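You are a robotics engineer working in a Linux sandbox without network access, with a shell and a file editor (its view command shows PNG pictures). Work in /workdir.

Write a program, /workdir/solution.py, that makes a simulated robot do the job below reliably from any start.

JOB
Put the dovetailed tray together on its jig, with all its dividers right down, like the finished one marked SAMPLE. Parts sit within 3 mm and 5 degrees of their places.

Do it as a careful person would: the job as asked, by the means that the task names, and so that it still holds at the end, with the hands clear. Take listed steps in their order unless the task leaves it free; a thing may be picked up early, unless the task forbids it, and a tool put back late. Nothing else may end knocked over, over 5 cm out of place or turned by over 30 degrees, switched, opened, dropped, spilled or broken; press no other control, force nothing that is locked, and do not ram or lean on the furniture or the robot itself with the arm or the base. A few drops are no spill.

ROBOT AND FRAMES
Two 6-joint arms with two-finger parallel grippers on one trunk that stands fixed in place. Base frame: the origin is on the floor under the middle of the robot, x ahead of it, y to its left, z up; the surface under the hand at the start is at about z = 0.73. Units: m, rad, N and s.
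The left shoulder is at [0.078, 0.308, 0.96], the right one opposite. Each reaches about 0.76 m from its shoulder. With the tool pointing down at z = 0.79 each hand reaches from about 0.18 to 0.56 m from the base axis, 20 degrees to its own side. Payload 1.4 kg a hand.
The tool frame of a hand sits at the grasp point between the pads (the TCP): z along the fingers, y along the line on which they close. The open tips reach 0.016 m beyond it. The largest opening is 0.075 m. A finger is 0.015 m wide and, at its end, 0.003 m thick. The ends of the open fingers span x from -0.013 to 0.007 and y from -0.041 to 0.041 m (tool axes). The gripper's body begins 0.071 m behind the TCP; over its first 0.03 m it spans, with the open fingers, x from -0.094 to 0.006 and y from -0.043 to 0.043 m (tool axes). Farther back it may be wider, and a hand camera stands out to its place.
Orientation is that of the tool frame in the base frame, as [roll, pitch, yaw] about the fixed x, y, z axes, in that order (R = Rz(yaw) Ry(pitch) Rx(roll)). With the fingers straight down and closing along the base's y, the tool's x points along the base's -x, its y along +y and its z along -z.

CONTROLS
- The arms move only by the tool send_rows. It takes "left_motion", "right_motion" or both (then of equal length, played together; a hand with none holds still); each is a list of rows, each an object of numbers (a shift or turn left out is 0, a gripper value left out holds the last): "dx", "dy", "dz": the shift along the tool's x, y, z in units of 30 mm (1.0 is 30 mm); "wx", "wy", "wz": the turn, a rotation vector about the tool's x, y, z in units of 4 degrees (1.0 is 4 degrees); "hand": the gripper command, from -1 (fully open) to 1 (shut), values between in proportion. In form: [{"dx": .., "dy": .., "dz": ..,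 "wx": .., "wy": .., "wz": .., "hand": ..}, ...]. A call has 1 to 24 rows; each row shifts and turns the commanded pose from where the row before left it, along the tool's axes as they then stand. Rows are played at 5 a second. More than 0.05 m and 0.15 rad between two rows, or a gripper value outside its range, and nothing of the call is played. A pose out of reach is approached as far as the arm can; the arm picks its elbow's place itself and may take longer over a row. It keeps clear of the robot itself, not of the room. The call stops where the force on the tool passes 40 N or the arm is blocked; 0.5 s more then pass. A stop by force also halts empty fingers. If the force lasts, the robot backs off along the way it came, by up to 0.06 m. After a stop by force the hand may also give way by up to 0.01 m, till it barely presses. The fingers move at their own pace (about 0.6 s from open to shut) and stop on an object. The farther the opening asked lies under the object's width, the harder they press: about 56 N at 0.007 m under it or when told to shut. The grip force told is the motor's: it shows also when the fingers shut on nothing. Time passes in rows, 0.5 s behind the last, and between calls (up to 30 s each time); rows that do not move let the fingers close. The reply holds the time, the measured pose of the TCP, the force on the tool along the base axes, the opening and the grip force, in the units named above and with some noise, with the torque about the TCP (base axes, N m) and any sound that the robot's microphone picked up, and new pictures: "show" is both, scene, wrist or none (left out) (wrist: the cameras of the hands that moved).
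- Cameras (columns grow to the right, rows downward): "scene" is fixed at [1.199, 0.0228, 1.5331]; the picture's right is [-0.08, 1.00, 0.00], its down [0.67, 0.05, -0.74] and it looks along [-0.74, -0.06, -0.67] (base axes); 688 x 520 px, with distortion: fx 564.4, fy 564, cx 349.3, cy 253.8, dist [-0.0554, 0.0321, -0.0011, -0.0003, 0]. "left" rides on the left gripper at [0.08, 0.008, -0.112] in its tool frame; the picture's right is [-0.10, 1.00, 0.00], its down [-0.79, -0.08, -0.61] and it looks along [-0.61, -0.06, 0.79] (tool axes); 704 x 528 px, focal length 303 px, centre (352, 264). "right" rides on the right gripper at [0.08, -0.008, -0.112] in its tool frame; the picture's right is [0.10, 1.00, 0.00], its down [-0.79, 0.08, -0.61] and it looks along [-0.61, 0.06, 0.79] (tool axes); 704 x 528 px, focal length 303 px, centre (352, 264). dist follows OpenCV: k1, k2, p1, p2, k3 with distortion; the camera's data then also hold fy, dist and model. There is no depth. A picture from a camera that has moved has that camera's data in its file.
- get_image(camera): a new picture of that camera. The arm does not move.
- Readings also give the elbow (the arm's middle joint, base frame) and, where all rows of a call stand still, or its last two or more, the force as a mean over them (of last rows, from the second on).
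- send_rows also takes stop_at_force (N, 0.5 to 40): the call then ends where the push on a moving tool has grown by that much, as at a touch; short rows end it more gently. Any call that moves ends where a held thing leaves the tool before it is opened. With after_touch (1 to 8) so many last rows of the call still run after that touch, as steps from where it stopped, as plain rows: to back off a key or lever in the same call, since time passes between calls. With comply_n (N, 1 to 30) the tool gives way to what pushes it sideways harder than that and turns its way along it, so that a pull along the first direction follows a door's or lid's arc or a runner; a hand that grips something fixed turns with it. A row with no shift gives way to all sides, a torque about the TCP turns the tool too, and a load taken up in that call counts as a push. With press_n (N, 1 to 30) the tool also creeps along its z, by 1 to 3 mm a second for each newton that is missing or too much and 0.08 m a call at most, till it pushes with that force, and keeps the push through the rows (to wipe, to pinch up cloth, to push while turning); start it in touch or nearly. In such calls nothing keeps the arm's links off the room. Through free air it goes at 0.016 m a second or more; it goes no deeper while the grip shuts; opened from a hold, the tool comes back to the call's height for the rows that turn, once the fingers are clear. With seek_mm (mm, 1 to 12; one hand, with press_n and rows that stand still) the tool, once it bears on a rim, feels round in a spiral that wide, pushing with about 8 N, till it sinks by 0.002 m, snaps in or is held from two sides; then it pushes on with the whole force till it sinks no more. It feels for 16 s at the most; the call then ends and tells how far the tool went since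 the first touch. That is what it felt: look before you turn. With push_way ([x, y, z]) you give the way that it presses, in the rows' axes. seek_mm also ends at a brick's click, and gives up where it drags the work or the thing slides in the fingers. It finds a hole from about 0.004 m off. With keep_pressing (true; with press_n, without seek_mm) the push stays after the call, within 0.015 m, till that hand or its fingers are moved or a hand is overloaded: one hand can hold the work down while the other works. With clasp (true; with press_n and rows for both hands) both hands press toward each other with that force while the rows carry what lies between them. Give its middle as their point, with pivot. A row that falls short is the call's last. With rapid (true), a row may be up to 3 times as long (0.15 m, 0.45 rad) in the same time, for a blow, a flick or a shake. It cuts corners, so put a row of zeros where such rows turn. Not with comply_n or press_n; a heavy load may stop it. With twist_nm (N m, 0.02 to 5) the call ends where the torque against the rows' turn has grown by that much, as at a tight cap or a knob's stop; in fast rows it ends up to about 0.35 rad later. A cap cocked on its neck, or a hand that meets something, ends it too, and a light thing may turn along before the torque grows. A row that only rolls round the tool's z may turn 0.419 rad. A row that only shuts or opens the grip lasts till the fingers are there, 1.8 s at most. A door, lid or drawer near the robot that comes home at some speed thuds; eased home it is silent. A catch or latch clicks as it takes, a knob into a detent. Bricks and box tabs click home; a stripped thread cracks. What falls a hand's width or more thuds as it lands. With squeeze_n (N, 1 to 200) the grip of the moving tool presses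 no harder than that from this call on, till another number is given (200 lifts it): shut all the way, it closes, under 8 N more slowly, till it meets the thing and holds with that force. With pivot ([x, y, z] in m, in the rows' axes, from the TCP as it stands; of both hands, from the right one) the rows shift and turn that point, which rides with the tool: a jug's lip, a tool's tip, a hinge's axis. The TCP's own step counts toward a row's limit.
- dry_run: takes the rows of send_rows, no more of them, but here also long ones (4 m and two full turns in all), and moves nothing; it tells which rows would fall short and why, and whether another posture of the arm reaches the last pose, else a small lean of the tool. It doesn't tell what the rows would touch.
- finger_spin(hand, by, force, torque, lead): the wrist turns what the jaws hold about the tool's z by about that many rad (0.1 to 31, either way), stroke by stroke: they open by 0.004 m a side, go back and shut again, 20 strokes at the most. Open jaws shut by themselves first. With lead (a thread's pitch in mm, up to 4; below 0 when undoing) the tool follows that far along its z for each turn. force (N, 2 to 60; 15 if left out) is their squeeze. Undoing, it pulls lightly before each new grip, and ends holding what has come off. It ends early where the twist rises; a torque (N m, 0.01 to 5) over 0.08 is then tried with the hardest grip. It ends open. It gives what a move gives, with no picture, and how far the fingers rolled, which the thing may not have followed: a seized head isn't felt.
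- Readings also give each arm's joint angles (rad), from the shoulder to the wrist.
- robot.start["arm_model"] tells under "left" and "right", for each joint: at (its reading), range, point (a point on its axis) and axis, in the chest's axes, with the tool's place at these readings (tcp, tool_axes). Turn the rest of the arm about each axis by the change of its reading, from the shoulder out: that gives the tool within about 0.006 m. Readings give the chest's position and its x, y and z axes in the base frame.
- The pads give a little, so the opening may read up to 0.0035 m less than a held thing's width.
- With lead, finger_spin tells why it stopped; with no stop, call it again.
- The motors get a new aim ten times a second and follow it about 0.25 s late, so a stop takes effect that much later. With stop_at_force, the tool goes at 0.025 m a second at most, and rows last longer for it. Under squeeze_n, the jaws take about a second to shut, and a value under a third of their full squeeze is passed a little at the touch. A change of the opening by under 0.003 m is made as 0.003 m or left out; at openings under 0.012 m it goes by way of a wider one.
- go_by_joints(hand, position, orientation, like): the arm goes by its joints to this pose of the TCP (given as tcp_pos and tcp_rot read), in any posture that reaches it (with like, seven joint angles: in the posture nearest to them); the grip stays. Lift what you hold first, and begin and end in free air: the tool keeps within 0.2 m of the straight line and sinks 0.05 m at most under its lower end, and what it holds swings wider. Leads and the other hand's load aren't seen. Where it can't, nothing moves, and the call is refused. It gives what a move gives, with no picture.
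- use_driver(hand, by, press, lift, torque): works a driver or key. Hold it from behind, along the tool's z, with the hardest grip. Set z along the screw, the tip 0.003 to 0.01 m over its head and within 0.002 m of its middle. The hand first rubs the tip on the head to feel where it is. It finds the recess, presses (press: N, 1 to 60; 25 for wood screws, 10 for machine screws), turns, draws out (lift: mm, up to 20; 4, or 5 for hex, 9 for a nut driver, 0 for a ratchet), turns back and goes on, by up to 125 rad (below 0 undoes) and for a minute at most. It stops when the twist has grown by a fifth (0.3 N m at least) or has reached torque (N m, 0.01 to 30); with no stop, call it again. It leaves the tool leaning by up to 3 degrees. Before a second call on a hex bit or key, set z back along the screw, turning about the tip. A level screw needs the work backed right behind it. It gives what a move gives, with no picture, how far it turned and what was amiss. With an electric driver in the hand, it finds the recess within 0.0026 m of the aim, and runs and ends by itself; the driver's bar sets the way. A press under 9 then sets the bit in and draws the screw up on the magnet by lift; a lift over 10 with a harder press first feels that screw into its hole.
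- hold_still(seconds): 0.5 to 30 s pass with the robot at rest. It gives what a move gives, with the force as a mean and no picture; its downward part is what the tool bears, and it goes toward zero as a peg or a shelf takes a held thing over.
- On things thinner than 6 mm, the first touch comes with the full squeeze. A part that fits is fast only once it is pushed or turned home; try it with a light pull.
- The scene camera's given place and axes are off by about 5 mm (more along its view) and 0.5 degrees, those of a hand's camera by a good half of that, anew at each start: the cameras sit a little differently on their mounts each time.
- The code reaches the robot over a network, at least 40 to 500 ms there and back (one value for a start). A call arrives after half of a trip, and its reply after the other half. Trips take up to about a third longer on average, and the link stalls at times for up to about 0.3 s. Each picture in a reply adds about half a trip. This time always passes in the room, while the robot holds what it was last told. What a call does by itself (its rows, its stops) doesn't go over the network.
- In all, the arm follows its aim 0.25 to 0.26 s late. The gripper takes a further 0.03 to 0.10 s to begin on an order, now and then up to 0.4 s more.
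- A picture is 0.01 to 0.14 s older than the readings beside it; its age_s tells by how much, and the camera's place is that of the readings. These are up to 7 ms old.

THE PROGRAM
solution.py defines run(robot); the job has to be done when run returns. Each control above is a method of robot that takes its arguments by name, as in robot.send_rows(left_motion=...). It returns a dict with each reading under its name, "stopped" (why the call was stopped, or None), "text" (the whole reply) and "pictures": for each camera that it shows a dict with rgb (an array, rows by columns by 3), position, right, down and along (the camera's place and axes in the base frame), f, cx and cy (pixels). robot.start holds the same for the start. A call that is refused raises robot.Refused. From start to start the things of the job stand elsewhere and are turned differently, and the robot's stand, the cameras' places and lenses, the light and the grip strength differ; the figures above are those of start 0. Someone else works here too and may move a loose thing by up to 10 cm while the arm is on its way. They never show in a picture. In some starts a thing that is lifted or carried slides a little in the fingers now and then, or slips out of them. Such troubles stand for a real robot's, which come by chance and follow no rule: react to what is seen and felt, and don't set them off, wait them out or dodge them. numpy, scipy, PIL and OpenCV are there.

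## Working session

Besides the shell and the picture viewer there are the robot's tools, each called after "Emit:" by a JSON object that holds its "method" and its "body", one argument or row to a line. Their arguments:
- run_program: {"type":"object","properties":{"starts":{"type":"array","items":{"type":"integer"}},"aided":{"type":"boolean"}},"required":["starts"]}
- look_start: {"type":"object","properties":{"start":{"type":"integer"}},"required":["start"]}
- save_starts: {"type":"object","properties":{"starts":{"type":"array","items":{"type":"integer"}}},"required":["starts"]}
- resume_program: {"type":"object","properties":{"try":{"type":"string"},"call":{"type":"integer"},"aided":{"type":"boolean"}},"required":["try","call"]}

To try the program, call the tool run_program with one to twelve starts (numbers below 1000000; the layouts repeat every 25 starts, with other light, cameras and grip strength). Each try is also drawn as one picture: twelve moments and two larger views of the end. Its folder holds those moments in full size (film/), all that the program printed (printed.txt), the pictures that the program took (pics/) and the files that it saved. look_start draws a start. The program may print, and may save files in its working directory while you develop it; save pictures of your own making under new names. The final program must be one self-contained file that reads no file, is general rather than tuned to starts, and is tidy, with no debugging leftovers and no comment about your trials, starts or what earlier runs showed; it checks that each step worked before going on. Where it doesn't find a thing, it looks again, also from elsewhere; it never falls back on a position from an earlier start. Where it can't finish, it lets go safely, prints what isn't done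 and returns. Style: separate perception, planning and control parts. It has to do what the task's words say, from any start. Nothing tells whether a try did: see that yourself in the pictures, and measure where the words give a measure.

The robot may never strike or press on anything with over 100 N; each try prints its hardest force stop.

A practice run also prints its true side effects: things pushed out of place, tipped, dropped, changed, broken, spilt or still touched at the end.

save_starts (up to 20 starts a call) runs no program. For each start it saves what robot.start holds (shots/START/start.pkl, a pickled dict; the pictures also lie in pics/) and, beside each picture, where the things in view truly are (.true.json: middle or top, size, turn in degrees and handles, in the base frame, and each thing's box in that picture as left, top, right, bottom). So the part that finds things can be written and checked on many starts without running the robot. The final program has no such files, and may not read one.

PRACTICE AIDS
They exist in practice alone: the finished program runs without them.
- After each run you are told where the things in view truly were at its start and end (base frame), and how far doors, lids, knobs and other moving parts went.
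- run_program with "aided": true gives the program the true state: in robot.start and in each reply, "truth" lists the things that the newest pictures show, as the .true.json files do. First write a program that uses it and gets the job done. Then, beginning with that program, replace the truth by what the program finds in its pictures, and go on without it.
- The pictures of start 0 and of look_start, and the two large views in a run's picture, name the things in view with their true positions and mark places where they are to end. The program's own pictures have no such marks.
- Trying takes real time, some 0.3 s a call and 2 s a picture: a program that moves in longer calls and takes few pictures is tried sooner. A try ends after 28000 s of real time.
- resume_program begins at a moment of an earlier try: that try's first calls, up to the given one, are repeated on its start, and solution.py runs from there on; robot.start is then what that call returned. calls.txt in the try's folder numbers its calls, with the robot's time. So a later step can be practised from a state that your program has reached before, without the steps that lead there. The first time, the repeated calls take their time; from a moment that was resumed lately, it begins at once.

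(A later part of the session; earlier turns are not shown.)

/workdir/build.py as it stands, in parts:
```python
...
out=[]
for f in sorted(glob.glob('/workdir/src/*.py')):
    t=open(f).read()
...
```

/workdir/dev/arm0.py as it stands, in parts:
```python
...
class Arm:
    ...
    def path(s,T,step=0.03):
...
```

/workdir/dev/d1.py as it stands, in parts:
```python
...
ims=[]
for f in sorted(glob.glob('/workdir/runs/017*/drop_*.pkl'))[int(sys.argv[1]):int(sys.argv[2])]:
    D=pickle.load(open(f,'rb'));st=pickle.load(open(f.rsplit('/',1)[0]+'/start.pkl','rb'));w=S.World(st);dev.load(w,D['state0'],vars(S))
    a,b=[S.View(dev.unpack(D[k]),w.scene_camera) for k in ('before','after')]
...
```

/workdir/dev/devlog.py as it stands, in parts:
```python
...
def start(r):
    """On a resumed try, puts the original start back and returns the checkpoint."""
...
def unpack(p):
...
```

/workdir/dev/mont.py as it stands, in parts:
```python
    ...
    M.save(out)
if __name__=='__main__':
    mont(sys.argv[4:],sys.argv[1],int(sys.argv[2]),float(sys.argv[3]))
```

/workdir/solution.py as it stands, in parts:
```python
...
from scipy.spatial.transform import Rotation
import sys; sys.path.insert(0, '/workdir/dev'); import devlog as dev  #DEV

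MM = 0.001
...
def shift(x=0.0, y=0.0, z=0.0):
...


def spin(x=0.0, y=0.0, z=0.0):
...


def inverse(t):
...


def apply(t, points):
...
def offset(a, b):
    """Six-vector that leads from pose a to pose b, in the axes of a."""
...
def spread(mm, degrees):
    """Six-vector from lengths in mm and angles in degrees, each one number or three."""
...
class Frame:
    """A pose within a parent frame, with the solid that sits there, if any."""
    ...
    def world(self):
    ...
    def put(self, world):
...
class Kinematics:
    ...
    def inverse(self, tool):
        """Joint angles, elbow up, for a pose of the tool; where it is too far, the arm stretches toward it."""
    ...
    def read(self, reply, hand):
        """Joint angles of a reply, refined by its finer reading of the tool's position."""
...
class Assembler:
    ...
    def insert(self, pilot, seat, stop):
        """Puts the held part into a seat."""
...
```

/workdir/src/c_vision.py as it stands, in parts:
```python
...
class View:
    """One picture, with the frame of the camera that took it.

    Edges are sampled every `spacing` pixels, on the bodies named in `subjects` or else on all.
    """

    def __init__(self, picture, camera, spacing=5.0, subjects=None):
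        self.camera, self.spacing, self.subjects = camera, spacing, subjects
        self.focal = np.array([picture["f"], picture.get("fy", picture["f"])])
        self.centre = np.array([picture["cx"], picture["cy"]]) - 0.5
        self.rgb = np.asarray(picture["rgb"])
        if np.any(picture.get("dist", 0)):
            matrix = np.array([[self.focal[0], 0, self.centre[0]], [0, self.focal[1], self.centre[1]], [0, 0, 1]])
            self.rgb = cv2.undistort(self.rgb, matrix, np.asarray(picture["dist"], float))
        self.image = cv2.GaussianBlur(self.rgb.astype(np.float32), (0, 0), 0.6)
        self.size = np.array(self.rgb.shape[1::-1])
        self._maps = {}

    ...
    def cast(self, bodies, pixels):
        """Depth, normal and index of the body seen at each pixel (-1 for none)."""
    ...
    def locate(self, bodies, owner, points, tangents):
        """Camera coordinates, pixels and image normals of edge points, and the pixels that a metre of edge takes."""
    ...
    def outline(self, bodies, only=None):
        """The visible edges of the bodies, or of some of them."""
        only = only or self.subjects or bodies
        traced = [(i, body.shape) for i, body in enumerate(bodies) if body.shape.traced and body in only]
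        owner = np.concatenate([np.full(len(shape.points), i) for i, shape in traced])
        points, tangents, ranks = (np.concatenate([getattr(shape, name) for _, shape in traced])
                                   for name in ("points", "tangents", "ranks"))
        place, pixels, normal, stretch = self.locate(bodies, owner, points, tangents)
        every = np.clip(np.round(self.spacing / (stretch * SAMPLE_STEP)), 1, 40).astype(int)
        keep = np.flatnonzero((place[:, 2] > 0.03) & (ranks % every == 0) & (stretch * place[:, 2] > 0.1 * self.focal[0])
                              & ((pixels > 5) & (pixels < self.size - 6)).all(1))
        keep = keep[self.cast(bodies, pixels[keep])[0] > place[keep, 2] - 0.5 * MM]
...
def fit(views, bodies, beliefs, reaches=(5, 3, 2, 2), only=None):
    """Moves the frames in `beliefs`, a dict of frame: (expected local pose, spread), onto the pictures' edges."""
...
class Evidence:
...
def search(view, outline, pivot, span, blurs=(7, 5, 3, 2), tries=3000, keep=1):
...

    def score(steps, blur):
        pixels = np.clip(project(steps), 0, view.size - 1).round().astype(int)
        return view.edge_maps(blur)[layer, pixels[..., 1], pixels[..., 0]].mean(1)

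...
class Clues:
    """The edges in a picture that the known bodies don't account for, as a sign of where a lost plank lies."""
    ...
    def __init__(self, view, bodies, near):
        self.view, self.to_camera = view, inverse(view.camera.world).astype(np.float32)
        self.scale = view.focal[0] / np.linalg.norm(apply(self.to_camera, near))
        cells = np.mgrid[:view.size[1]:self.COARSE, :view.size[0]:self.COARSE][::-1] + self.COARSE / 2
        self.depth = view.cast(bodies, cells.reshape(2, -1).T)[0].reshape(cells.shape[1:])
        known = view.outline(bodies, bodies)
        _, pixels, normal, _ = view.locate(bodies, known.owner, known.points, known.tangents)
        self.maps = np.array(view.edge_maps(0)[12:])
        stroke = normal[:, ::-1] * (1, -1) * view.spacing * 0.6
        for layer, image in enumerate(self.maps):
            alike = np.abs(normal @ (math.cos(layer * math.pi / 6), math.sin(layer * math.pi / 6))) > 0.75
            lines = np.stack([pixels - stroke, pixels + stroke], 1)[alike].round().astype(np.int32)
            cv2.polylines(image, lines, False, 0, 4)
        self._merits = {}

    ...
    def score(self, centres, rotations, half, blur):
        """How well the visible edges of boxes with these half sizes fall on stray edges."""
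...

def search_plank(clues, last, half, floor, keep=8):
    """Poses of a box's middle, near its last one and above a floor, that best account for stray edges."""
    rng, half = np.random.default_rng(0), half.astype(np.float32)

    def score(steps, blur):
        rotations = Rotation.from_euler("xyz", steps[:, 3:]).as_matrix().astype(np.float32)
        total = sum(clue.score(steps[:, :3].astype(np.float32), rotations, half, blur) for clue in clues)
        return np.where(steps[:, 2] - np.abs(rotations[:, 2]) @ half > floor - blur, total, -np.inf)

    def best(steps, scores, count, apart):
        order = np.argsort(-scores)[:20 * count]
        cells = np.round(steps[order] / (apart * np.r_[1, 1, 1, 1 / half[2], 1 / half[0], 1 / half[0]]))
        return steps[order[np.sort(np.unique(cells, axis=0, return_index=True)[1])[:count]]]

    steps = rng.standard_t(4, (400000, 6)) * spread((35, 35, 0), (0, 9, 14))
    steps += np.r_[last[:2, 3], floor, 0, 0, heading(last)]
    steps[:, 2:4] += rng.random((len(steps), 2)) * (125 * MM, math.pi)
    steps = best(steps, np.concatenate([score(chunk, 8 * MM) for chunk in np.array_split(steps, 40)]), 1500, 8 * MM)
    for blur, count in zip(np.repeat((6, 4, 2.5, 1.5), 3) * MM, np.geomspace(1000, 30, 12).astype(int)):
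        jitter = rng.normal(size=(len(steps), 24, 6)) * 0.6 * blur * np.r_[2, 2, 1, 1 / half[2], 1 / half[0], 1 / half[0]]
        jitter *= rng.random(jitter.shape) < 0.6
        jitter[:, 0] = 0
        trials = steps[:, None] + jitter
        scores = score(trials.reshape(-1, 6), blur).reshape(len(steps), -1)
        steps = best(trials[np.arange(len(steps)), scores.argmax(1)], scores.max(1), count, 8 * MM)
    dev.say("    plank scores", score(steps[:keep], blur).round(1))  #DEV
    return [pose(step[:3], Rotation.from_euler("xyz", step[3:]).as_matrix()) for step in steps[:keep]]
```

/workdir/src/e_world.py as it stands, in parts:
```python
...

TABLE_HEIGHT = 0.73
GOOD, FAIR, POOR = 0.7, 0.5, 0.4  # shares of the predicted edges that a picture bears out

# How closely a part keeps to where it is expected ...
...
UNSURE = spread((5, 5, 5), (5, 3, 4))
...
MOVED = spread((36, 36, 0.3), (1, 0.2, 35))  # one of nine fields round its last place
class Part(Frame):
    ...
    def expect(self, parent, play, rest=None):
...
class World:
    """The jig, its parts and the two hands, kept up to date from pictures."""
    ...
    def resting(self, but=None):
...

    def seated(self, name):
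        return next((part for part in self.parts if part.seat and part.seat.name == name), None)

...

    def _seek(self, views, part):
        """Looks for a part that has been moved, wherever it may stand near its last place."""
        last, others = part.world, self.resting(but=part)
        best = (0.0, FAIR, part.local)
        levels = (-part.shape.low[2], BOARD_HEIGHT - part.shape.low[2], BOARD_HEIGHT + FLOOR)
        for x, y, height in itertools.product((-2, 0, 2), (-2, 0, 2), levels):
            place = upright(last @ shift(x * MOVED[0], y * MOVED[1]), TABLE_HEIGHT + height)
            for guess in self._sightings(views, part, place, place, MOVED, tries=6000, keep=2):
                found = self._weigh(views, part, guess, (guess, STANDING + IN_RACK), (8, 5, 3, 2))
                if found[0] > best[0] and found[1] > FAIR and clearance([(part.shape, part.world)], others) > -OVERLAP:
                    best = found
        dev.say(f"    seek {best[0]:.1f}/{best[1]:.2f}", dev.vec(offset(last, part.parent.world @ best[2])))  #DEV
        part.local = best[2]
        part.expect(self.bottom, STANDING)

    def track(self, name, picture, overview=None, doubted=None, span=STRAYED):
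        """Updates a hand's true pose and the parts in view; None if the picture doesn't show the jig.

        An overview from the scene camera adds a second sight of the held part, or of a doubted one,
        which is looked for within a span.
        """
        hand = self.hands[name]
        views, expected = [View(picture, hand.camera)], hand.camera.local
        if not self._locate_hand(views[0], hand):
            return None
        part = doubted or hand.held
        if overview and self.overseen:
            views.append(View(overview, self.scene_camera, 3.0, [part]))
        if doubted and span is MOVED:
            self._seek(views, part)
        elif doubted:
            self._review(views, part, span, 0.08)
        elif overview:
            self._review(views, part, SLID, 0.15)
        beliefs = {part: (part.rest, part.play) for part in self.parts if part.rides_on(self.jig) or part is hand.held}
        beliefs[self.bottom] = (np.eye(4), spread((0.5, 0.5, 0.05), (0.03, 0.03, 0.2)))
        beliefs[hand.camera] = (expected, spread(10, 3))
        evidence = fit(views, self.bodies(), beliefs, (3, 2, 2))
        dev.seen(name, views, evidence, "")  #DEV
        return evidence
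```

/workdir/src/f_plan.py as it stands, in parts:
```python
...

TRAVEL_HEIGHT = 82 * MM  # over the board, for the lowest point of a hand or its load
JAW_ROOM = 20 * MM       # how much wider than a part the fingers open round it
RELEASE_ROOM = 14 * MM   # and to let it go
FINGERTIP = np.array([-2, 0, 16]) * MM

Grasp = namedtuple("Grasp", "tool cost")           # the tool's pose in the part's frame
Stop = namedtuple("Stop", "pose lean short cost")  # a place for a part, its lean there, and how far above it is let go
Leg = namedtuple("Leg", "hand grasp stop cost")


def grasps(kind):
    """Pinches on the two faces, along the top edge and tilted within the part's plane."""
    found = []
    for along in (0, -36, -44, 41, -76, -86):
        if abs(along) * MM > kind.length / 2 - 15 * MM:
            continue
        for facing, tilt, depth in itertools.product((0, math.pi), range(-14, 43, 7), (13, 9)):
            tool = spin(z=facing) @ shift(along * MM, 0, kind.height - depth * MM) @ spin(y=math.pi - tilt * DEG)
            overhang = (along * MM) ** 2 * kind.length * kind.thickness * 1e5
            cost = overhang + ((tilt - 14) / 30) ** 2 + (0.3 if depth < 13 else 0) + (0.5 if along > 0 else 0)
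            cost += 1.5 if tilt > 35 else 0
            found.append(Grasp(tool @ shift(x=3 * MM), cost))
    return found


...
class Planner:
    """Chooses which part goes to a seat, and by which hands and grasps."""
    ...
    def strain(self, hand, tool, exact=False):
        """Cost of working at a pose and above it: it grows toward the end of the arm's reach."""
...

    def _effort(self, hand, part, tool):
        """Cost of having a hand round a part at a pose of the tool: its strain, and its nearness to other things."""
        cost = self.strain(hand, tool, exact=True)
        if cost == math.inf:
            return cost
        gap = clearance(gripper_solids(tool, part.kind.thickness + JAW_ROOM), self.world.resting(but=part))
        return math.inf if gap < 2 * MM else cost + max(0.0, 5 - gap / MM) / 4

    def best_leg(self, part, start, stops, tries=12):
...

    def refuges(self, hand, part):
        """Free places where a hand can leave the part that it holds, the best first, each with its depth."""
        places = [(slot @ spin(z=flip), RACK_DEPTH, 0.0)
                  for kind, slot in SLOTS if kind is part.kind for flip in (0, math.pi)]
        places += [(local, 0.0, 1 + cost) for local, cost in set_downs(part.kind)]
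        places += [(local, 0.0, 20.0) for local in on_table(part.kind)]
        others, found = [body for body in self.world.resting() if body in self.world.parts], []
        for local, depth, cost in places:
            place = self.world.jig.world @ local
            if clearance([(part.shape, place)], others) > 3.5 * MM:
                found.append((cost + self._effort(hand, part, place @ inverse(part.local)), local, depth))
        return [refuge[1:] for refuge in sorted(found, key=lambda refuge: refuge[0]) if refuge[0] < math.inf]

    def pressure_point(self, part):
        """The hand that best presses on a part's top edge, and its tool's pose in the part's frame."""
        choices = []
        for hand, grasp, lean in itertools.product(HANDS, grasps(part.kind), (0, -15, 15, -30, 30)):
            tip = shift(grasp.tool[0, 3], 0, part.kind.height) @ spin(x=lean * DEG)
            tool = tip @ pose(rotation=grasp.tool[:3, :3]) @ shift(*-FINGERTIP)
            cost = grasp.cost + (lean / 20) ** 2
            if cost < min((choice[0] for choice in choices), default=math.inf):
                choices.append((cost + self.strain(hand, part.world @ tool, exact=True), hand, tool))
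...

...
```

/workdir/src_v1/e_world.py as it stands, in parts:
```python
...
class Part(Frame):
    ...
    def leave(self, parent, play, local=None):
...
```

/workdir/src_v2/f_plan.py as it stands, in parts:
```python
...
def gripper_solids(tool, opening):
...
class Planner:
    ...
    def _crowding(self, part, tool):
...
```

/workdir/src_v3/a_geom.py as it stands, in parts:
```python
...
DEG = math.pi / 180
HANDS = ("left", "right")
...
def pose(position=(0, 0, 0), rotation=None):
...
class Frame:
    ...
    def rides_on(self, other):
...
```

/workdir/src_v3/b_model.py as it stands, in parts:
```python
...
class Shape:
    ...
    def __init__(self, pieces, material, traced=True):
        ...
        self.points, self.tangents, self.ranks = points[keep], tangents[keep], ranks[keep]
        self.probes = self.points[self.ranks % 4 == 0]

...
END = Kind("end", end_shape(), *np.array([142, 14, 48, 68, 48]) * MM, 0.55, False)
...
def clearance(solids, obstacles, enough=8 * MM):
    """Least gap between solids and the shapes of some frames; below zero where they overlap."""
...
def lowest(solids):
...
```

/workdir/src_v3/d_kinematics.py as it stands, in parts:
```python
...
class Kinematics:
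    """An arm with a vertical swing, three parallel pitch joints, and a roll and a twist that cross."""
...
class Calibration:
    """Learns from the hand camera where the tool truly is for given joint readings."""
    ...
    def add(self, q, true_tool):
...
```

```bash
cd /workdir && python - <<'E'
def sub(f,a,b):
    t=open(f).read();assert t.count(a)==1,(f,a,t.count(a));open(f,'w').write(t.replace(a,b))
sub('src/b_model.py',"self.probes = self.points[self.ranks % 4 == 0]","self.probes = np.vstack([self.points[self.ranks % 4 == 0]] + [piece.mean(0) for piece in pieces])")
f='src/c_vision.py'
sub(f,'''on the bodies named in `subjects` or else on all.
    """

    def __init__(self, picture, camera, spacing=5.0, subjects=None):
        self.camera, self.spacing, self.subjects = camera, spacing, subjects
''','''on the bodies named in `subjects` or else on all.
    The bodies in `foreground` show in this picture alone.
    """

    def __init__(self, picture, camera, spacing=5.0, subjects=None, foreground=()):
        self.camera, self.spacing, self.subjects, self.foreground = camera, spacing, subjects, list(foreground)
''')
sub(f,'''        only = only or self.subjects or bodies
''','''        bodies = bodies + self.foreground
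        only = only or self.subjects or bodies
''')
sub(f,'''        self.depth = view.cast(bodies, cells.reshape(2, -1).T)[0].reshape(cells.shape[1:])
        known = view.outline(bodies, bodies)
        _, pixels, normal, _ = view.locate(bodies, known.owner, known.points, known.tangents)
''','''        known = view.outline(bodies)
        self.depth = view.cast(known.bodies, cells.reshape(2, -1).T)[0].reshape(cells.shape[1:])
        _, pixels, normal, _ = view.locate(known.bodies, known.owner, known.points, known.tangents)
''')
sub(f,'''floor, keep=8):''','''floor, keep=16):''')
sub(f,'''        return np.where(steps[:, 2] - np.abs''','''        total -= 3 * np.log1p(((steps[:, :2] - last[:2, 3]) ** 2).sum(1) / 0.08 ** 2)
        return np.where(steps[:, 2] - np.abs''')
sub(f,"(400000, 6)","(1000000, 6)")
sub(f,"np.array_split(steps, 40)]), 1500, 8 * MM)","np.array_split(steps, 100)]), 3000, 8 * MM)")
sub(f,"np.geomspace(1000, 30, 12).astype(int)","np.geomspace(2000, keep, 12).round().astype(int)")
sub(f,"scores.max(1), count, 8 * MM)","scores.max(1), count, 12 * MM)")
sub(f,"score(steps[:keep], blur)","score(steps, blur)")
sub(f,"for step in steps[:keep]]","for step in steps]")
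f='src/e_world.py'
t=open(f).read()
a=t.index('    def _seek');b=t.index('    def track')
t=t[:a]+'''    def keepsake(self, name, picture):
        """A view from where a hand's camera stands now, to be used after the hand has moved on."""
        hand = self.hands[name]
        solids = [Frame(solid.world, None, solid.shape) for solid in hand.solids]
        return View(picture, Frame(hand.camera.world), foreground=solids)

    def seek(self, part, views):
        """Looks in several views for a lost part, however it lies near its last place; True if it is found."""
        kind, others = part.kind, self.resting(but=part)
        middle, kept = shift(z=kind.height / 2), part.world
        clues = [Clues(view, others, np.r_[kept[:2, 3], TABLE_HEIGHT + 0.05]) for view in views]

        def weigh(place, reaches):
            part.put(place)
            evidence = fit(views, others + [part], {part: (part.local, spread(8, 12))}, reaches, [part])
            solid = [(part.shape, part.world)]
            gap = min(clearance(solid, others), lowest(solid) - TABLE_HEIGHT)
            doubt = 6 * max(0.0, abs(gap) / MM - 1.5)  # it neither floats nor lies inside something
            return evidence.merit(part) - doubt, evidence.support(part), part.world

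        def best(candidates, count):
            return sorted(candidates, key=lambda candidate: -candidate[0])[:count]

        half = np.array([kind.length, kind.thickness, kind.height]) / 2
        found = [weigh(place @ inverse(middle), (6, 4)) for place in search_plank(clues, kept, half, TABLE_HEIGHT)]
        dev.say("    first", [f"{m:.0f}/{s:.2f}" for m, s, _ in best(found, 16)])  #DEV
        flips = [middle @ spin(*axis) @ inverse(middle) for axis in np.eye(4)[:, :3] * math.pi]
        found = [weigh(place @ flip, (5, 3, 2)) for _, _, place in best(found, 4) for flip in flips]
        dev.say("    flips", [f"{m:.0f}/{s:.2f}" for m, s, _ in found])  #DEV
        merit, support, place = weigh(best(found, 1)[0][2], (4, 3, 2, 2))
        dev.say(f"    seek {merit:.1f}/{support:.2f}", dev.vec(offset(kept, place)))  #DEV
        if kind is END and place[2, 2] < 0:
            place = place @ flips[1]
        part.put(place if merit > 15 and support > FAIR else kept)
        part.expect(self.bottom, UNSURE)
        return merit > 15 and support > FAIR

'''+t[b:]
t=t.replace('''        if doubted and span is MOVED:
            self._seek(views, part)
        elif doubted:''','''        if doubted:''')
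open(f,'w').write(t)
E
cat > dev/d2.py <<'E'
import sys,pickle,glob,cv2,numpy as np,time
sys.path.insert(0,'/workdir/dev');sys.path.insert(0,'/workdir')
import solution as S,devlog as dev
from solution import *
from mont import mont
dev.ON='print'
def load(f):
    D=pickle.load(open(f,'rb'));st=pickle.load(open(f.rsplit('/',1)[0]+'/start.pkl','rb'));w=S.World(st);views=[]
    for name,pic,state in D['shots']:
        dev.load(w,state,vars(S));views.append(w.keepsake(name,dev.unpack(pic)))
    views.append(View(dev.unpack(D['after']),w.scene_camera,3.0))
    part=w.parts[D['part']];part.put(D['last']);return D,w,part,views
def truth_err(w,D,part):
    centre=apply(part.world,(part.shape.low+part.shape.high)/2)
    ts=[t for t in D['truth'] if t['name'].endswith(part.kind.name)];c=apply(inverse(w.jig.world),centre)
    t=min(ts,key=lambda t:np.linalg.norm(np.array(t['centre'])-D['jig']-c));return np.linalg.norm(np.array(t['centre'])-D['jig']-c)*1000,t
if __name__=='__main__':
  for f in sorted(glob.glob('/workdir/runs/017*/drop_*.pkl'))[int(sys.argv[1]):int(sys.argv[2])]:
    D,w,part,views=load(f);t=time.time();k=part.kind
    ok=w.seek(part,views);e,T=truth_err(w,D,part)
    print(f[-23:],k.name,ok,f'{time.time()-t:.0f}s err {e:.1f} tilt',T['tilt'],round(np.degrees(np.arccos(part.world[2,2]))))
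    if e<4: pickle.dump(part.world,open(f.replace('drop_','found_'),'wb'))
E
python build.py; export OMP_NUM_THREADS=1 OPENBLAS_NUM_THREADS=1; python dev/d2.py 0 9 > /tmp/a.txt & python dev/d2.py 9 17 > /tmp/b.txt; wait; cat /tmp/a.txt /tmp/b.txt | grep -v plank | tr -d "'," | cut -c1-150
```

```text
2042 lines
 10.6 10.5]
    first [6/0.37 4/0.36 3/0.32 -6/0.34 -6/0.37 -10/0.50 -17/0.30 -25/0.27 -25/0.40 -28/0.37 -30/0.21 -32/0.35 -32/0.34 -32/0.34 -45/0.26 -51/0.22]
    flips [15/0.43 17/0.44 -4/0.33 15/0.41 -9/0.33 -10/0.31 1/0.38 1/0.38 3/0.33 6/0.35 -0/0.29 5/0.34 -1/0.35 -3/0.33 1/0.34 3/0.34]
    seek 21.4/0.45 [-20.4 -52.0 -57.4 12.1 70.2 163.9]
017_start202/drop_6.pkl short divider False 9s err 104.6 tilt 54 1
 19.2 19.2]
    first [127/0.91 114/0.83 63/0.61 54/0.64 53/0.59 52/0.56 52/0.63 49/0.59 47/0.59 44/0.59 44/0.57 42/0.57 40/0.58 30/0.47 22/0.46 14/0.42]
    flips [109/0.79 105/0.78 126/0.91 127/0.91 102/0.75 101/0.75 117/0.85 120/0.87 65/0.61 64/0.61 83/0.67 77/0.65 52/0.60 45/0.58 52/0.62 66/0.66]
    seek 126.6/0.91 [8.9 0.5 -35.6 -0.2 -16.3 -0.1]
017_start202/drop_7.pkl short divider True 8s err 0.4 tilt 17 17
 20.3 20.2]
    first [231/0.81 230/0.80 228/0.80 127/0.57 105/0.53 97/0.50 68/0.46 62/0.43 58/0.43 38/0.41 26/0.39 21/0.37 17/0.34 12/0.35 1/0.32 -13/0.35]
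    flips [103/0.64 213/0.76 114/0.70 229/0.80 103/0.64 214/0.76 114/0.69 230/0.80 103/0.64 212/0.76 114/0.70 229/0.80 95/0.56 182/0.70 97/0.60 124/0.
    seek 230.3/0.80 [22.1 18.3 -57.3 118.9 -27.7 -14.2]
017_start208/drop_0.pkl side True 9s err 0.9 tilt 121 121
  9.8  9.8]
    first [96/0.59 96/0.58 44/0.42 20/0.40 12/0.34 -3/0.37 -3/0.35 -5/0.37 -17/0.33 -18/0.24 -43/0.29 -48/0.28 -57/0.22 -57/0.24 -65/0.20 -79/0.19]
    flips [53/0.44 109/0.63 69/0.52 127/0.75 53/0.44 109/0.63 68/0.52 126/0.75 88/0.60 52/0.44 88/0.58 45/0.42 0/0.31 4/0.33 22/0.39 24/0.41]
    seek 125.5/0.75 [-7.5 -5.1 -60.1 -1.6 0.8 0.1]
017_start208/drop_1.pkl side True 10s err 0.8 tilt 0 0
 14.7 14.2]
    first [140/0.90 139/0.89 139/0.90 113/0.83 106/0.79 70/0.64 57/0.54 53/0.56 43/0.51 18/0.46 12/0.40 7/0.40 -4/0.34 -10/0.39 -14/0.23 -17/0.25]
    flips [108/0.81 131/0.87 111/0.81 135/0.87 108/0.81 131/0.87 111/0.81 134/0.87 109/0.81 131/0.87 113/0.83 132/0.87 134/0.87 112/0.82 131/0.87 108/
    seek 133.4/0.87 [-16.8 79.1 -83.5 28.0 33.2 20.1]
017_start208/drop_2.pkl end True 9s err 0.8 tilt 39 39
 15.5 15.5]
    first [131/0.82 131/0.83 126/0.81 119/0.76 61/0.66 20/0.45 2/0.33 1/0.47 -11/0.34 -15/0.39 -21/0.29 -27/0.35 -31/0.23 -40/0.29 -54/0.18 -70/0.18]
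    flips [93/0.82 122/0.79 92/0.82 126/0.81 95/0.83 124/0.79 92/0.82 126/0.80 95/0.83 123/0.79 93/0.82 126/0.81 92/0.82 122/0.79 92/0.82 126/0.81]
    seek 126.5/0.81 [4.8 -4.6 -55.3 90.0 -7.6 -5.0]
017_start208/drop_3.pkl end True 8s err 0.8 tilt 90 90
 22.5 22.1]
    first [215/0.92 210/0.91 206/0.89 172/0.81 171/0.80 171/0.81 170/0.79 170/0.81 170/0.80 168/0.79 13/0.46 4/0.42 4/0.42 -11/0.38 -14/0.38 -21/0.29]
    flips [168/0.79 171/0.81 205/0.90 208/0.90 170/0.80 170/0.81 205/0.90 208/0.90 166/0.79 171/0.80 204/0.89 211/0.91 209/0.91 204/0.90 171/0.81 168/
    seek 207.2/0.90 [-20.5 22.7 -76.9 0.1 -1.1 10.9]
017_start208/drop_5.pkl long divider True 9s err 0.3 tilt 0 1
 20.7 20.7]
    first [94/0.63 93/0.63 74/0.56 74/0.56 48/0.49 4/0.37 -3/0.30 -17/0.43 -31/0.24 -34/0.29 -34/0.28 -42/0.21 -42/0.19 -43/0.28 -45/0.26 -48/0.25]
    flips [150/0.82 147/0.81 95/0.63 94/0.63 150/0.82 146/0.81 96/0.64 95/0.63 149/0.81 146/0.81 96/0.64 96/0.64 148/0.81 146/0.81 95/0.63 95/0.63]
    seek 149.5/0.82 [24.0 -27.5 -62.5 -87.9 -24.3 15.3]
017_start208/drop_6.pkl short divider True 9s err 0.6 tilt 90 91
 23.7 23.6]
    first [131/0.74 131/0.74 91/0.69 90/0.69 88/0.68 72/0.52 62/0.49 52/0.48 42/0.51 40/0.51 39/0.57 31/0.45 23/0.46 10/0.41 9/0.45 -5/0.35]
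    flips [91/0.61 91/0.60 131/0.74 132/0.74 92/0.61 91/0.60 130/0.74 132/0.74 134/0.83 132/0.82 86/0.68 89/0.68 134/0.83 134/0.83 88/0.68 89/0.68]
    seek 132.8/0.82 [25.3 5.4 -66.2 24.3 -114.3 -112.5]
017_start208/drop_7.pkl short divider True 9s err 0.4 tilt 90 91
 21.8 21.8]
    first [113/0.80 88/0.70 8/0.46 7/0.56 6/0.47 6/0.34 5/0.33 4/0.51 2/0.45 -2/0.49 -3/0.30 -6/0.49 -8/0.43 -9/0.45 -11/0.45 -17/0.41]
    flips [85/0.68 88/0.69 107/0.79 108/0.78 120/0.81 120/0.81 85/0.68 86/0.68 24/0.52 10/0.48 6/0.47 21/0.51 5/0.52 7/0.53 18/0.62 16/0.60]
    seek 119.3/0.81 [27.6 54.3 -53.2 -88.8 -19.6 19.2]
017_start208/drop_8.pkl short divider True 8s err 0.3 tilt 90 90
 19.9 19.8]
    first [109/0.80 90/0.66 86/0.69 23/0.46 19/0.50 13/0.48 9/0.53 9/0.53 8/0.55 7/0.47 6/0.50 -1/0.45 -8/0.42 -13/0.44 -16/0.42 -19/0.41]
    flips [82/0.68 85/0.69 108/0.80 114/0.81 133/0.79 135/0.79 87/0.65 86/0.64 109/0.80 110/0.81 88/0.70 83/0.68 37/0.50 40/0.51 31/0.47 34/0.48]
    seek 137.1/0.79 [23.2 127.8 -61.1 24.4 -114.5 -113.7]
017_start208/drop_9.pkl short divider True 8s err 0.3 tilt 90 90
 16.8 16.7]
    first [168/0.90 114/0.74 107/0.72 95/0.67 93/0.67 88/0.67 75/0.58 44/0.48 31/0.48 30/0.44 26/0.45 22/0.43 18/0.43 -8/0.48 -18/0.25 -18/0.44]
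    flips [136/0.79 137/0.81 170/0.91 168/0.90 135/0.78 142/0.81 174/0.92 173/0.91 106/0.69 104/0.69 168/0.91 166/0.89 169/0.91 169/0.91 121/0.75 131/
    seek 169.3/0.91 [-15.1 23.8 -77.4 0.2 -1.0 -167.3]
017_start212/drop_4.pkl long divider True 9s err 0.2 tilt 0 0
 22.6 21.9]
    first [289/0.93 288/0.93 287/0.93 286/0.93 286/0.93 276/0.91 244/0.84 236/0.83 206/0.76 183/0.71 157/0.80 155/0.79 151/0.64 146/0.77 116/0.69 97/0
    flips [223/0.79 222/0.78 291/0.93 286/0.93 221/0.78 221/0.78 291/0.93 287/0.93 223/0.79 221/0.78 290/0.93 286/0.93 221/0.78 220/0.78 290/0.93 286/
    seek 289.8/0.93 [-28.4 18.2 -39.1 39.2 -129.7 118.2]
017_start212/drop_5.pkl long divider True 10s err 0.7 tilt 98 98
 14.1 13.6]
    first [142/0.86 111/0.65 111/0.64 77/0.59 77/0.55 73/0.54 28/0.43 22/0.38 3/0.35 0/0.30 -4/0.33 -5/0.31 -7/0.38 -8/0.29 -10/0.29 -11/0.27]
    flips [97/0.68 94/0.66 134/0.83 139/0.86 108/0.64 108/0.64 107/0.64 109/0.64 108/0.64 109/0.64 107/0.64 112/0.64 142/0.86 137/0.84 96/0.67 99/0.68
    seek 140.2/0.86 [-3.3 -1.9 -23.5 -8.3 1.0 0.2]
017_start212/drop_6.pkl short divider True 9s err 0.9 tilt 7 8
 18.5 18.3]
    first [206/0.95 203/0.94 178/0.85 152/0.77 141/0.73 103/0.64 96/0.62 84/0.55 83/0.54 46/0.47 35/0.52 25/0.47 21/0.43 21/0.47 20/0.45 9/0.37]
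    flips [163/0.82 161/0.82 204/0.94 207/0.95 164/0.83 162/0.82 202/0.94 207/0.95 162/0.82 160/0.81 200/0.94 205/0.95 161/0.82 160/0.81 200/0.94 206/
    seek 204.6/0.95 [-0.6 0.9 -13.2 90.3 -0.2 -0.4]
017_start212/drop_7.pkl short divider True 9s err 0.7 tilt 90 90
 19.2 19.2]
    first [123/0.91 122/0.90 121/0.89 91/0.75 91/0.75 70/0.64 60/0.59 49/0.58 37/0.59 33/0.55 21/0.50 20/0.55 16/0.53 15/0.46 14/0.52 -18/0.22]
    flips [91/0.75 93/0.76 121/0.90 122/0.90 88/0.73 92/0.76 121/0.90 121/0.90 89/0.73 90/0.74 121/0.90 122/0.90 122/0.90 121/0.90 92/0.76 91/0.75]
    seek 121.5/0.91 [-0.9 -1.2 -73.1 -0.4 0.5 0.4]
017_start212/drop_8.pkl short divider True 8s err 0.4 tilt 0 0
 18.  17.5]
    first [188/0.90 153/0.78 139/0.75 128/0.79 85/0.66 58/0.57 47/0.52 24/0.50 15/0.42 12/0.36 10/0.39 4/0.36 -2/0.30 -6/0.30 -8/0.30 -21/0.30]
    flips [128/0.73 129/0.72 184/0.88 182/0.88 129/0.73 129/0.72 184/0.89 181/0.88 129/0.73 128/0.72 185/0.88 186/0.88 75/0.58 77/0.59 106/0.71 102/0.
    seek 183.2/0.88 [-13.0 144.6 -20.9 90.5 -0.5 -1.4]
017_start212/drop_9.pkl short divider True 9s err 0.4 tilt 90 91
```

```bash
cd /workdir && python - <<'E'
def sub(f,a,b):
    t=open(f).read();assert t.count(a)==1,(f,a,t.count(a));open(f,'w').write(t.replace(a,b))
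f='src/f_plan.py'
sub(f,'''TRAVEL_HEIGHT = 82 * MM  # over the board, for the lowest point of a hand or its load
JAW_ROOM = 20 * MM       # how much wider than a part the fingers open round it
RELEASE_ROOM = 14 * MM   # and to let it go
FINGERTIP = np.array([-2, 0, 16]) * MM

Grasp = namedtuple("Grasp", "tool cost")           # the tool's pose in the part's frame
Stop = namedtuple("Stop", "pose lean short cost")  # a place for a part, its lean there, and how far above it is let go
Leg = namedtuple("Leg", "hand grasp stop cost")
''','''JAW_ROOM = 20 * MM      # how much wider than a part the fingers open round it
RELEASE_ROOM = 14 * MM  # and to let it go
STANDOFF = 45 * MM      # from how far they come straight in
FINGERTIP = np.array([-2, 0, 16]) * MM
UP = np.array([0.0, 0.0, 1.0])
HOME = {hand: shift(0.3, y, 0.9) @ spin(y=math.pi) for hand, y in zip(HANDS, (0.42, -0.42))}
OTHER = dict(zip(HANDS, reversed(HANDS)))

# The tool's pose in a part's frame, the jaws' opening, and the side from which they come, in that frame too.
Grasp = namedtuple("Grasp", "tool opening away cost")
# A place for a part, its lean there, and how far above that it is let go.
Stop = namedtuple("Stop", "pose lean short cost")
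Leg = namedtuple("Leg", "hand grasp stop cost")


def backed_off(grasp, distance=STANDOFF):
    return shift(*grasp.away * distance) @ grasp.tool
''')
sub(f,'''            overhang = (along * MM) ** 2 * kind.length * kind.thickness * 1e5
            cost = overhang + ((tilt - 14) / 30) ** 2 + (0.3 if depth < 13 else 0) + (0.5 if along > 0 else 0)
            cost += 1.5 if tilt > 35 else 0
            found.append(Grasp(tool @ shift(x=3 * MM), cost))
    return found
''','''            cost = overhang(kind, along * MM) + ((tilt - 14) / 30) ** 2
            cost += 0.3 * (depth < 13) + 0.5 * (along > 0) + 1.5 * (tilt > 35)
            found.append(Grasp(tool @ shift(x=3 * MM), kind.thickness + JAW_ROOM, UP, cost))
    return found


def any_grasps(kind):
    """All ways to take a fallen part: by its faces from any edge, or by its long edges from either face."""
    end, middle, found = kind.length / 2, kind.height / 2, []
    entries = [(shift(sign * end, 0, middle) @ spin(y=sign * math.pi / 2), False) for sign in (-1, 1)]
    for along, quarter in itertools.product((0, -40 * MM, 40 * MM, 20 * MM - end, end - 20 * MM), range(4)):
        surface = shift(z=kind.thickness / 2 if quarter % 2 else middle)
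        entries.append((shift(along, 0, middle) @ spin(x=quarter * math.pi / 2) @ surface, quarter % 2))
    jaws = ((JAW_ROOM, 0.0, 0.0), (10 * MM, 0.0, 0.7), (12 * MM, 3.5 * MM, 1.2), (12 * MM, -3.5 * MM, 1.2))
    for (entry, edgewise), facing, tilt, (room, aside, tightness), shallow in itertools.product(
            entries, (0, math.pi), range(-28, 43, 14), jaws, range(3)):
        depth = (kind.thickness + 6 * MM, kind.thickness, 0.7 * kind.thickness) if edgewise else np.r_[27, 18, 11] * MM
        tool = entry @ spin(z=facing) @ shift(0, aside, -depth[shallow]) @ spin(y=math.pi - tilt * DEG)
        cost = overhang(kind, entry[0, 3]) / 2 + ((tilt - 7) / 35) ** 2 + tightness + 0.5 * shallow ** 2
        width = kind.height if edgewise else kind.thickness
        found.append(Grasp(tool @ shift(*-FINGERTIP), width + room, entry[:3, 2], cost))
    return found


def meeting_poses(kind, point):
    """Poses of a part about a point in the air, at which it may pass from hand to hand."""
    return [shift(*point) @ spin(z=yaw * DEG) @ spin(y=pitch * DEG) @ spin(x=roll * DEG) @ shift(z=-kind.height / 2)
            for yaw in range(0, 360, 30) for pitch in (0, -30, 30) for roll in range(0, 360, 30)]
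''')
sub(f,'''def grasps(kind):''','''def overhang(kind, along):
    """Cost of gripping a part away from its middle."""
    return along ** 2 * kind.length * kind.thickness * 1e5


def grasps(kind):''')
sub(f,'''        cost = self.strain(hand, tool, exact=True)
        if cost == math.inf:
            return cost
        gap = clearance(gripper_solids(tool, part.kind.thickness + JAW_ROOM), self.world.resting(but=part))
        return math.inf if gap < 2 * MM else cost + max(0.0, 5 - gap / MM) / 4
''','''        cost = self.strain(hand, tool, exact=True)
        return cost if cost == math.inf else cost + self._crowding(part, tool, opening or part.kind.thickness + JAW_ROOM)
''')
sub(f,'''    def _effort(self, hand, part, tool):''','''    def _crowding(self, part, tool, opening):
        """Cost of the nearness of a hand to the table and to things other than a part."""
        solids = gripper_solids(tool, opening)
        gap = min(clearance(solids, self.world.resting(but=part)), lowest(solids) - TABLE_HEIGHT)
        return math.inf if gap < 2 * MM else max(0.0, 5 - gap / MM) / 4

    def _effort(self, hand, part, tool, opening=None):''')
sub(f,'''    def refuges(self, hand, part):
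        """Free places where a hand can leave the part that it holds, the best first, each with its depth."""
''','''    def refuges(self, hand, part, tool):
        """Free places where a hand can stand a part that it holds in some way, the best first, each with its depth."""
''')
sub(f,'''        others, found = [body for body in self.world.resting() if body in self.world.parts], []
''','''        others, found = [body for body in self.world.resting(but=part) if body in self.world.parts], []
''')
sub(f,'''            if clearance([(part.shape, place)], others) > 3.5 * MM:
                found.append((cost + self._effort(hand, part, place @ inverse(part.local)), local, depth))
''','''            if tool[2, 2] < -0.5 and clearance([(part.shape, place)], others) > 3.5 * MM:
                found.append((cost + self._effort(hand, part, place @ tool), local, depth))
''')
sub(f,'''    def pressure_point(self, part):''','''    def _pass_clear(self, hand, kind, place, held, grasp):
        """Whether the other hand can come to take a part held out at a place, and this one then leave."""
        for mover, moving, standing in ((OTHER[hand], grasp, held), (hand, held, grasp)):
            model = self.calibrations[mover].kinematics
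            tools = [place @ backed_off(moving, share * STANDOFF) for share in (0, 0.5, 1)]
            tools += map(model.forward, np.linspace(model.inverse(tools[-1]), model.inverse(HOME[mover]), 16)[1:8])
            others = [Frame(at, None, shape) for shape, at in gripper_solids(place @ standing.tool, standing.opening)]
            for i, tool in enumerate(tools):
                obstacles = others + [Frame(place, None, kind.shape)] * (i > 1)
                if clearance(gripper_solids(tool, moving.opening), obstacles, 20 * MM) < (7 if i < 3 else 15) * MM:
                    return False
        return True

    def hand_over(self, hand, part, held, twice=False):
        """The leg by which the other hand best takes a held part, so as to stand it up or, `twice`, to pass it back."""
        kind, taker, side = part.kind, OTHER[hand], 1 if hand == "left" else -1
        offers = [grasp for grasp in any_grasps(kind) if grasp.cost < 1.2 and abs(grasp.away[1]) > 0.5] if twice \\
            else [grasp for grasp in grasps(kind) if grasp.cost < 1.5]
        body = [Frame(at, None, shape) for shape, at in gripper_solids(held.tool, held.opening)]
        offers = [grasp for grasp in offers if clearance(gripper_solids(grasp.tool, grasp.opening), body) > 7 * MM]
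        legs = []
        for place in meeting_poses(kind, (0.42, self.world.jig.world[1, 3] / 2, self.world.ceiling() + 0.11)):
            tool = place @ held.tool
            cost = self.strain(hand, tool) + 2 * (1 + tool[2, 2]) ** 2 if tool[2, 2] < 0.1 else math.inf
            for grasp in offers if cost < 3 else ():
                other = place @ grasp.tool
                if other[2, 2] < 0.1 and side * (other[1, 2] - tool[1, 2]) > 0.6:
                    cost_there = grasp.cost + self.strain(taker, other) + 2 * (1 + other[2, 2]) ** 2
                    legs.append(Leg(taker, grasp, Stop(place, 0.0, 0.0, 0.0), cost + cost_there))
        tried = []
        for leg in sorted(legs, key=lambda leg: leg.cost)[:40]:
            if leg.cost < 8 and id(leg.grasp) not in tried and self._pass_clear(hand, kind, leg.stop.pose, held, leg.grasp):
                if self.hand_over(taker, part, leg.grasp) if twice else self.refuges(taker, part, leg.grasp.tool):
                    return leg
                tried.append(id(leg.grasp))
        return None

    def rescue(self, part):
        """The leg by which a hand best picks up a fallen part, or None."""
        legs, place = [], part.world
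        for grasp in any_grasps(part.kind):
            tool = place @ grasp.tool
            if tool[2, 2] < -0.3 and place[2, :3] @ grasp.away > 0.2:
                cost = grasp.cost + 2 * (1 + tool[2, 2]) ** 2
                costs = [cost + self.mishaps[hand] + self.strain(hand, tool) for hand in HANDS]
                if min(costs) < math.inf:
                    room = max(self._crowding(part, place @ backed_off(grasp, distance), grasp.opening)
                               for distance in (2.5 * MM, 20 * MM, STANDOFF))
                    legs += [Leg(hand, grasp, None, cost + room) for hand, cost in zip(HANDS, costs)]
        best, tried = None, set()
        for leg in sorted(legs, key=lambda leg: leg.cost):
            if leg.cost == math.inf or best and leg.cost > best.cost:
                break
            manner = (leg.hand, *np.round(leg.grasp.tool[:3, :3].ravel() * 0.9), round(leg.grasp.tool[0, 3] / 0.04))
            if manner not in tried and self.strain(leg.hand, place @ leg.grasp.tool, exact=True) < math.inf:
                tried.add(manner)
                cost = leg.cost + self._onward(leg.hand, part, leg.grasp)
                if cost < (best.cost if best else math.inf):
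                    best = leg._replace(cost=cost)
        dev.say("    rescue legs", sum(leg.cost < math.inf for leg in legs), "tried", len(tried))  #DEV
        return best

    def _onward(self, hand, part, grasp):
        """Cost of standing a part up once it is held in some way."""
        if self.refuges(hand, part, grasp.tool):
            return 0.0
        for cost, twice in ((1.0, False), (4.0, True)):
            leg = self.hand_over(hand, part, grasp, twice)
            if leg:
                return cost + leg.cost / 2
        return math.inf

    def pressure_point(self, part):''')
f='src/e_world.py'
sub(f,'''    def seated(self, name):''','''    def ceiling(self):
        """The height above which a hand and its load clear everything on the table."""
        tops = [apply(part.world, part.shape.corners)[:, 2].max() - self.jig.world[2, 3] if part.parent else 0.11
                for part in self.parts if part.rides_on(self.jig) or not part.parent]
        return self.jig.world[2, 3] + max(TRAVEL_HEIGHT, max(tops) + 14 * MM)

    def seated(self, name):''')
sub(f,'''TABLE_HEIGHT = 0.73
''','''TABLE_HEIGHT = 0.73
TRAVEL_HEIGHT = 82 * MM  # over the board, for the lowest point of a hand or its load
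''')
E
cat > dev/d3.py <<'E'
from d2 import *
import os
def gd(k,g):
    kind='edge' if abs(g.away[1])>.5 else 'top' if g.away[2]>.5 else 'foot' if g.away[2]<-.5 else 'end'
    return f"{kind} x={g.tool[0,3]*1000:.0f} tilt={np.degrees(np.arccos(min(1,-g.away@g.tool[:3,2]))):.0f} open={g.opening*1000:.0f} c={g.cost:.1f}"
for f in sorted(glob.glob('/workdir/runs/017*/drop_*.pkl'))[int(sys.argv[1])::int(sys.argv[2])]:
    if not os.path.exists(f.replace('drop_','found_')): continue
    D,w,part,views=load(f);part.put(pickle.load(open(f.replace('drop_','found_'),'rb')));k=part.kind
    st=pickle.load(open(f.rsplit('/',1)[0]+'/start.pkl','rb'));P=Planner(w,{h:Calibration(Kinematics(st,h)) for h in HANDS})
    t=time.time();leg=P.rescue(part);s=f"{f[-20:]} {k.name} tilt {np.degrees(np.arccos(part.world[2,2])):.0f} {time.time()-t:.0f}s "
    if not leg: print(s,'NONE');continue
    s+=f"{leg.hand} {gd(k,leg.grasp)} cost {leg.cost:.1f}"
    while not P.refuges(leg.hand,part,leg.grasp.tool):
        leg=P.hand_over(leg.hand,part,leg.grasp) or P.hand_over(leg.hand,part,leg.grasp,True)
        s+=f" -> {leg.hand} {gd(k,leg.grasp)} ypr {Rotation.from_matrix(leg.stop.pose[:3,:3]).as_euler('ZYX',True).round()} {leg.cost:.1f}"
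    print(s,flush=True)
E
python build.py; cd dev; export OMP_NUM_THREADS=1 OPENBLAS_NUM_THREADS=1; timeout 560 python d3.py 0 2 > /tmp/a.txt & timeout 560 python d3.py 1 2 > /tmp/b.txt; wait; cat /tmp/a.txt /tmp/b.txt
```

```text
2161 lines
    rescue legs 101 tried 4
_start208/drop_0.pkl side tilt 121 5s left edge x=-106 tilt=14 open=68 c=1.7 cost 3.7 -> right top x=-3 tilt=14 open=34 c=0.0 ypr [ 0.  0. 60.] 0.6
    rescue legs 301 tried 1
_start208/drop_2.pkl end tilt 39 7s right top x=2 tilt=0 open=34 c=0.0 cost 0.1
    rescue legs 103 tried 1
_start208/drop_5.pkl long divider tilt 1 1s left top x=-49 tilt=28 open=26 c=0.5 cost 0.5
    rescue legs 224 tried 8
_start208/drop_7.pkl short divider tilt 91 5s right edge x=49 tilt=28 open=60 c=0.9 cost 2.2 -> left top x=3 tilt=21 open=26 c=0.1 ypr [180. -30.  60.] 0.6
    rescue legs 224 tried 8
_start208/drop_9.pkl short divider tilt 90 5s right edge x=49 tilt=28 open=60 c=0.9 cost 2.2 -> left top x=3 tilt=21 open=26 c=0.1 ypr [180. -30.  60.] 0.6
    rescue legs 390 tried 9
_start212/drop_5.pkl long divider tilt 98 10s right edge x=-38 tilt=0 open=60 c=0.1 cost 1.4 -> left top x=-3 tilt=14 open=26 c=0.0 ypr [-30.   0. -60.] 0.6
    rescue legs 305 tried 12
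_start212/drop_7.pkl short divider tilt 90 8s left edge x=-46 tilt=14 open=60 c=0.1 cost 1.5 -> right top x=-3 tilt=0 open=26 c=0.2 ypr [ 0.  0. 60.] 0.8
    rescue legs 300 tried 12
_start212/drop_9.pkl short divider tilt 91 8s left edge x=-46 tilt=14 open=60 c=0.1 cost 1.5 -> right top x=-3 tilt=0 open=26 c=0.2 ypr [ 0.  0. 60.] 0.8
    rescue legs 336 tried 1
_start202/drop_7.pkl short divider tilt 17 2s left top x=-6 tilt=14 open=26 c=0.0 cost 0.1
    rescue legs 499 tried 1
_start208/drop_1.pkl side tilt 0 5s right top x=6 tilt=14 open=34 c=0.0 cost 0.0
    rescue legs 114 tried 4
_start208/drop_3.pkl end tilt 90 4s right edge x=6 tilt=14 open=68 c=0.0 cost 1.6 -> left top x=46 tilt=35 open=34 c=0.9 ypr [150. -30.  60.] 1.2
    rescue legs 250 tried 9
_start208/drop_6.pkl short divider tilt 91 6s right edge x=-46 tilt=14 open=60 c=0.6 cost 1.9 -> left top x=-3 tilt=7 open=26 c=0.1 ypr [  0.   0. -60.] 0.6
    rescue legs 224 tried 8
_start208/drop_8.pkl short divider tilt 90 5s right edge x=-49 tilt=28 open=60 c=0.9 cost 2.2 -> left top x=-3 tilt=21 open=26 c=0.1 ypr [  0.  30. -60.] 0.6
    rescue legs 212 tried 1
_start212/drop_4.pkl long divider tilt 0 2s left top x=6 tilt=14 open=26 c=0.0 cost 0.0
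    rescue legs 276 tried 1
_start212/drop_6.pkl short divider tilt 8 2s left top x=-6 tilt=14 open=26 c=0.0 cost 0.0
    rescue legs 183 tried 1
_start212/drop_8.pkl short divider tilt 0 3s right top x=-2 tilt=0 open=26 c=0.0 cost 0.0
```

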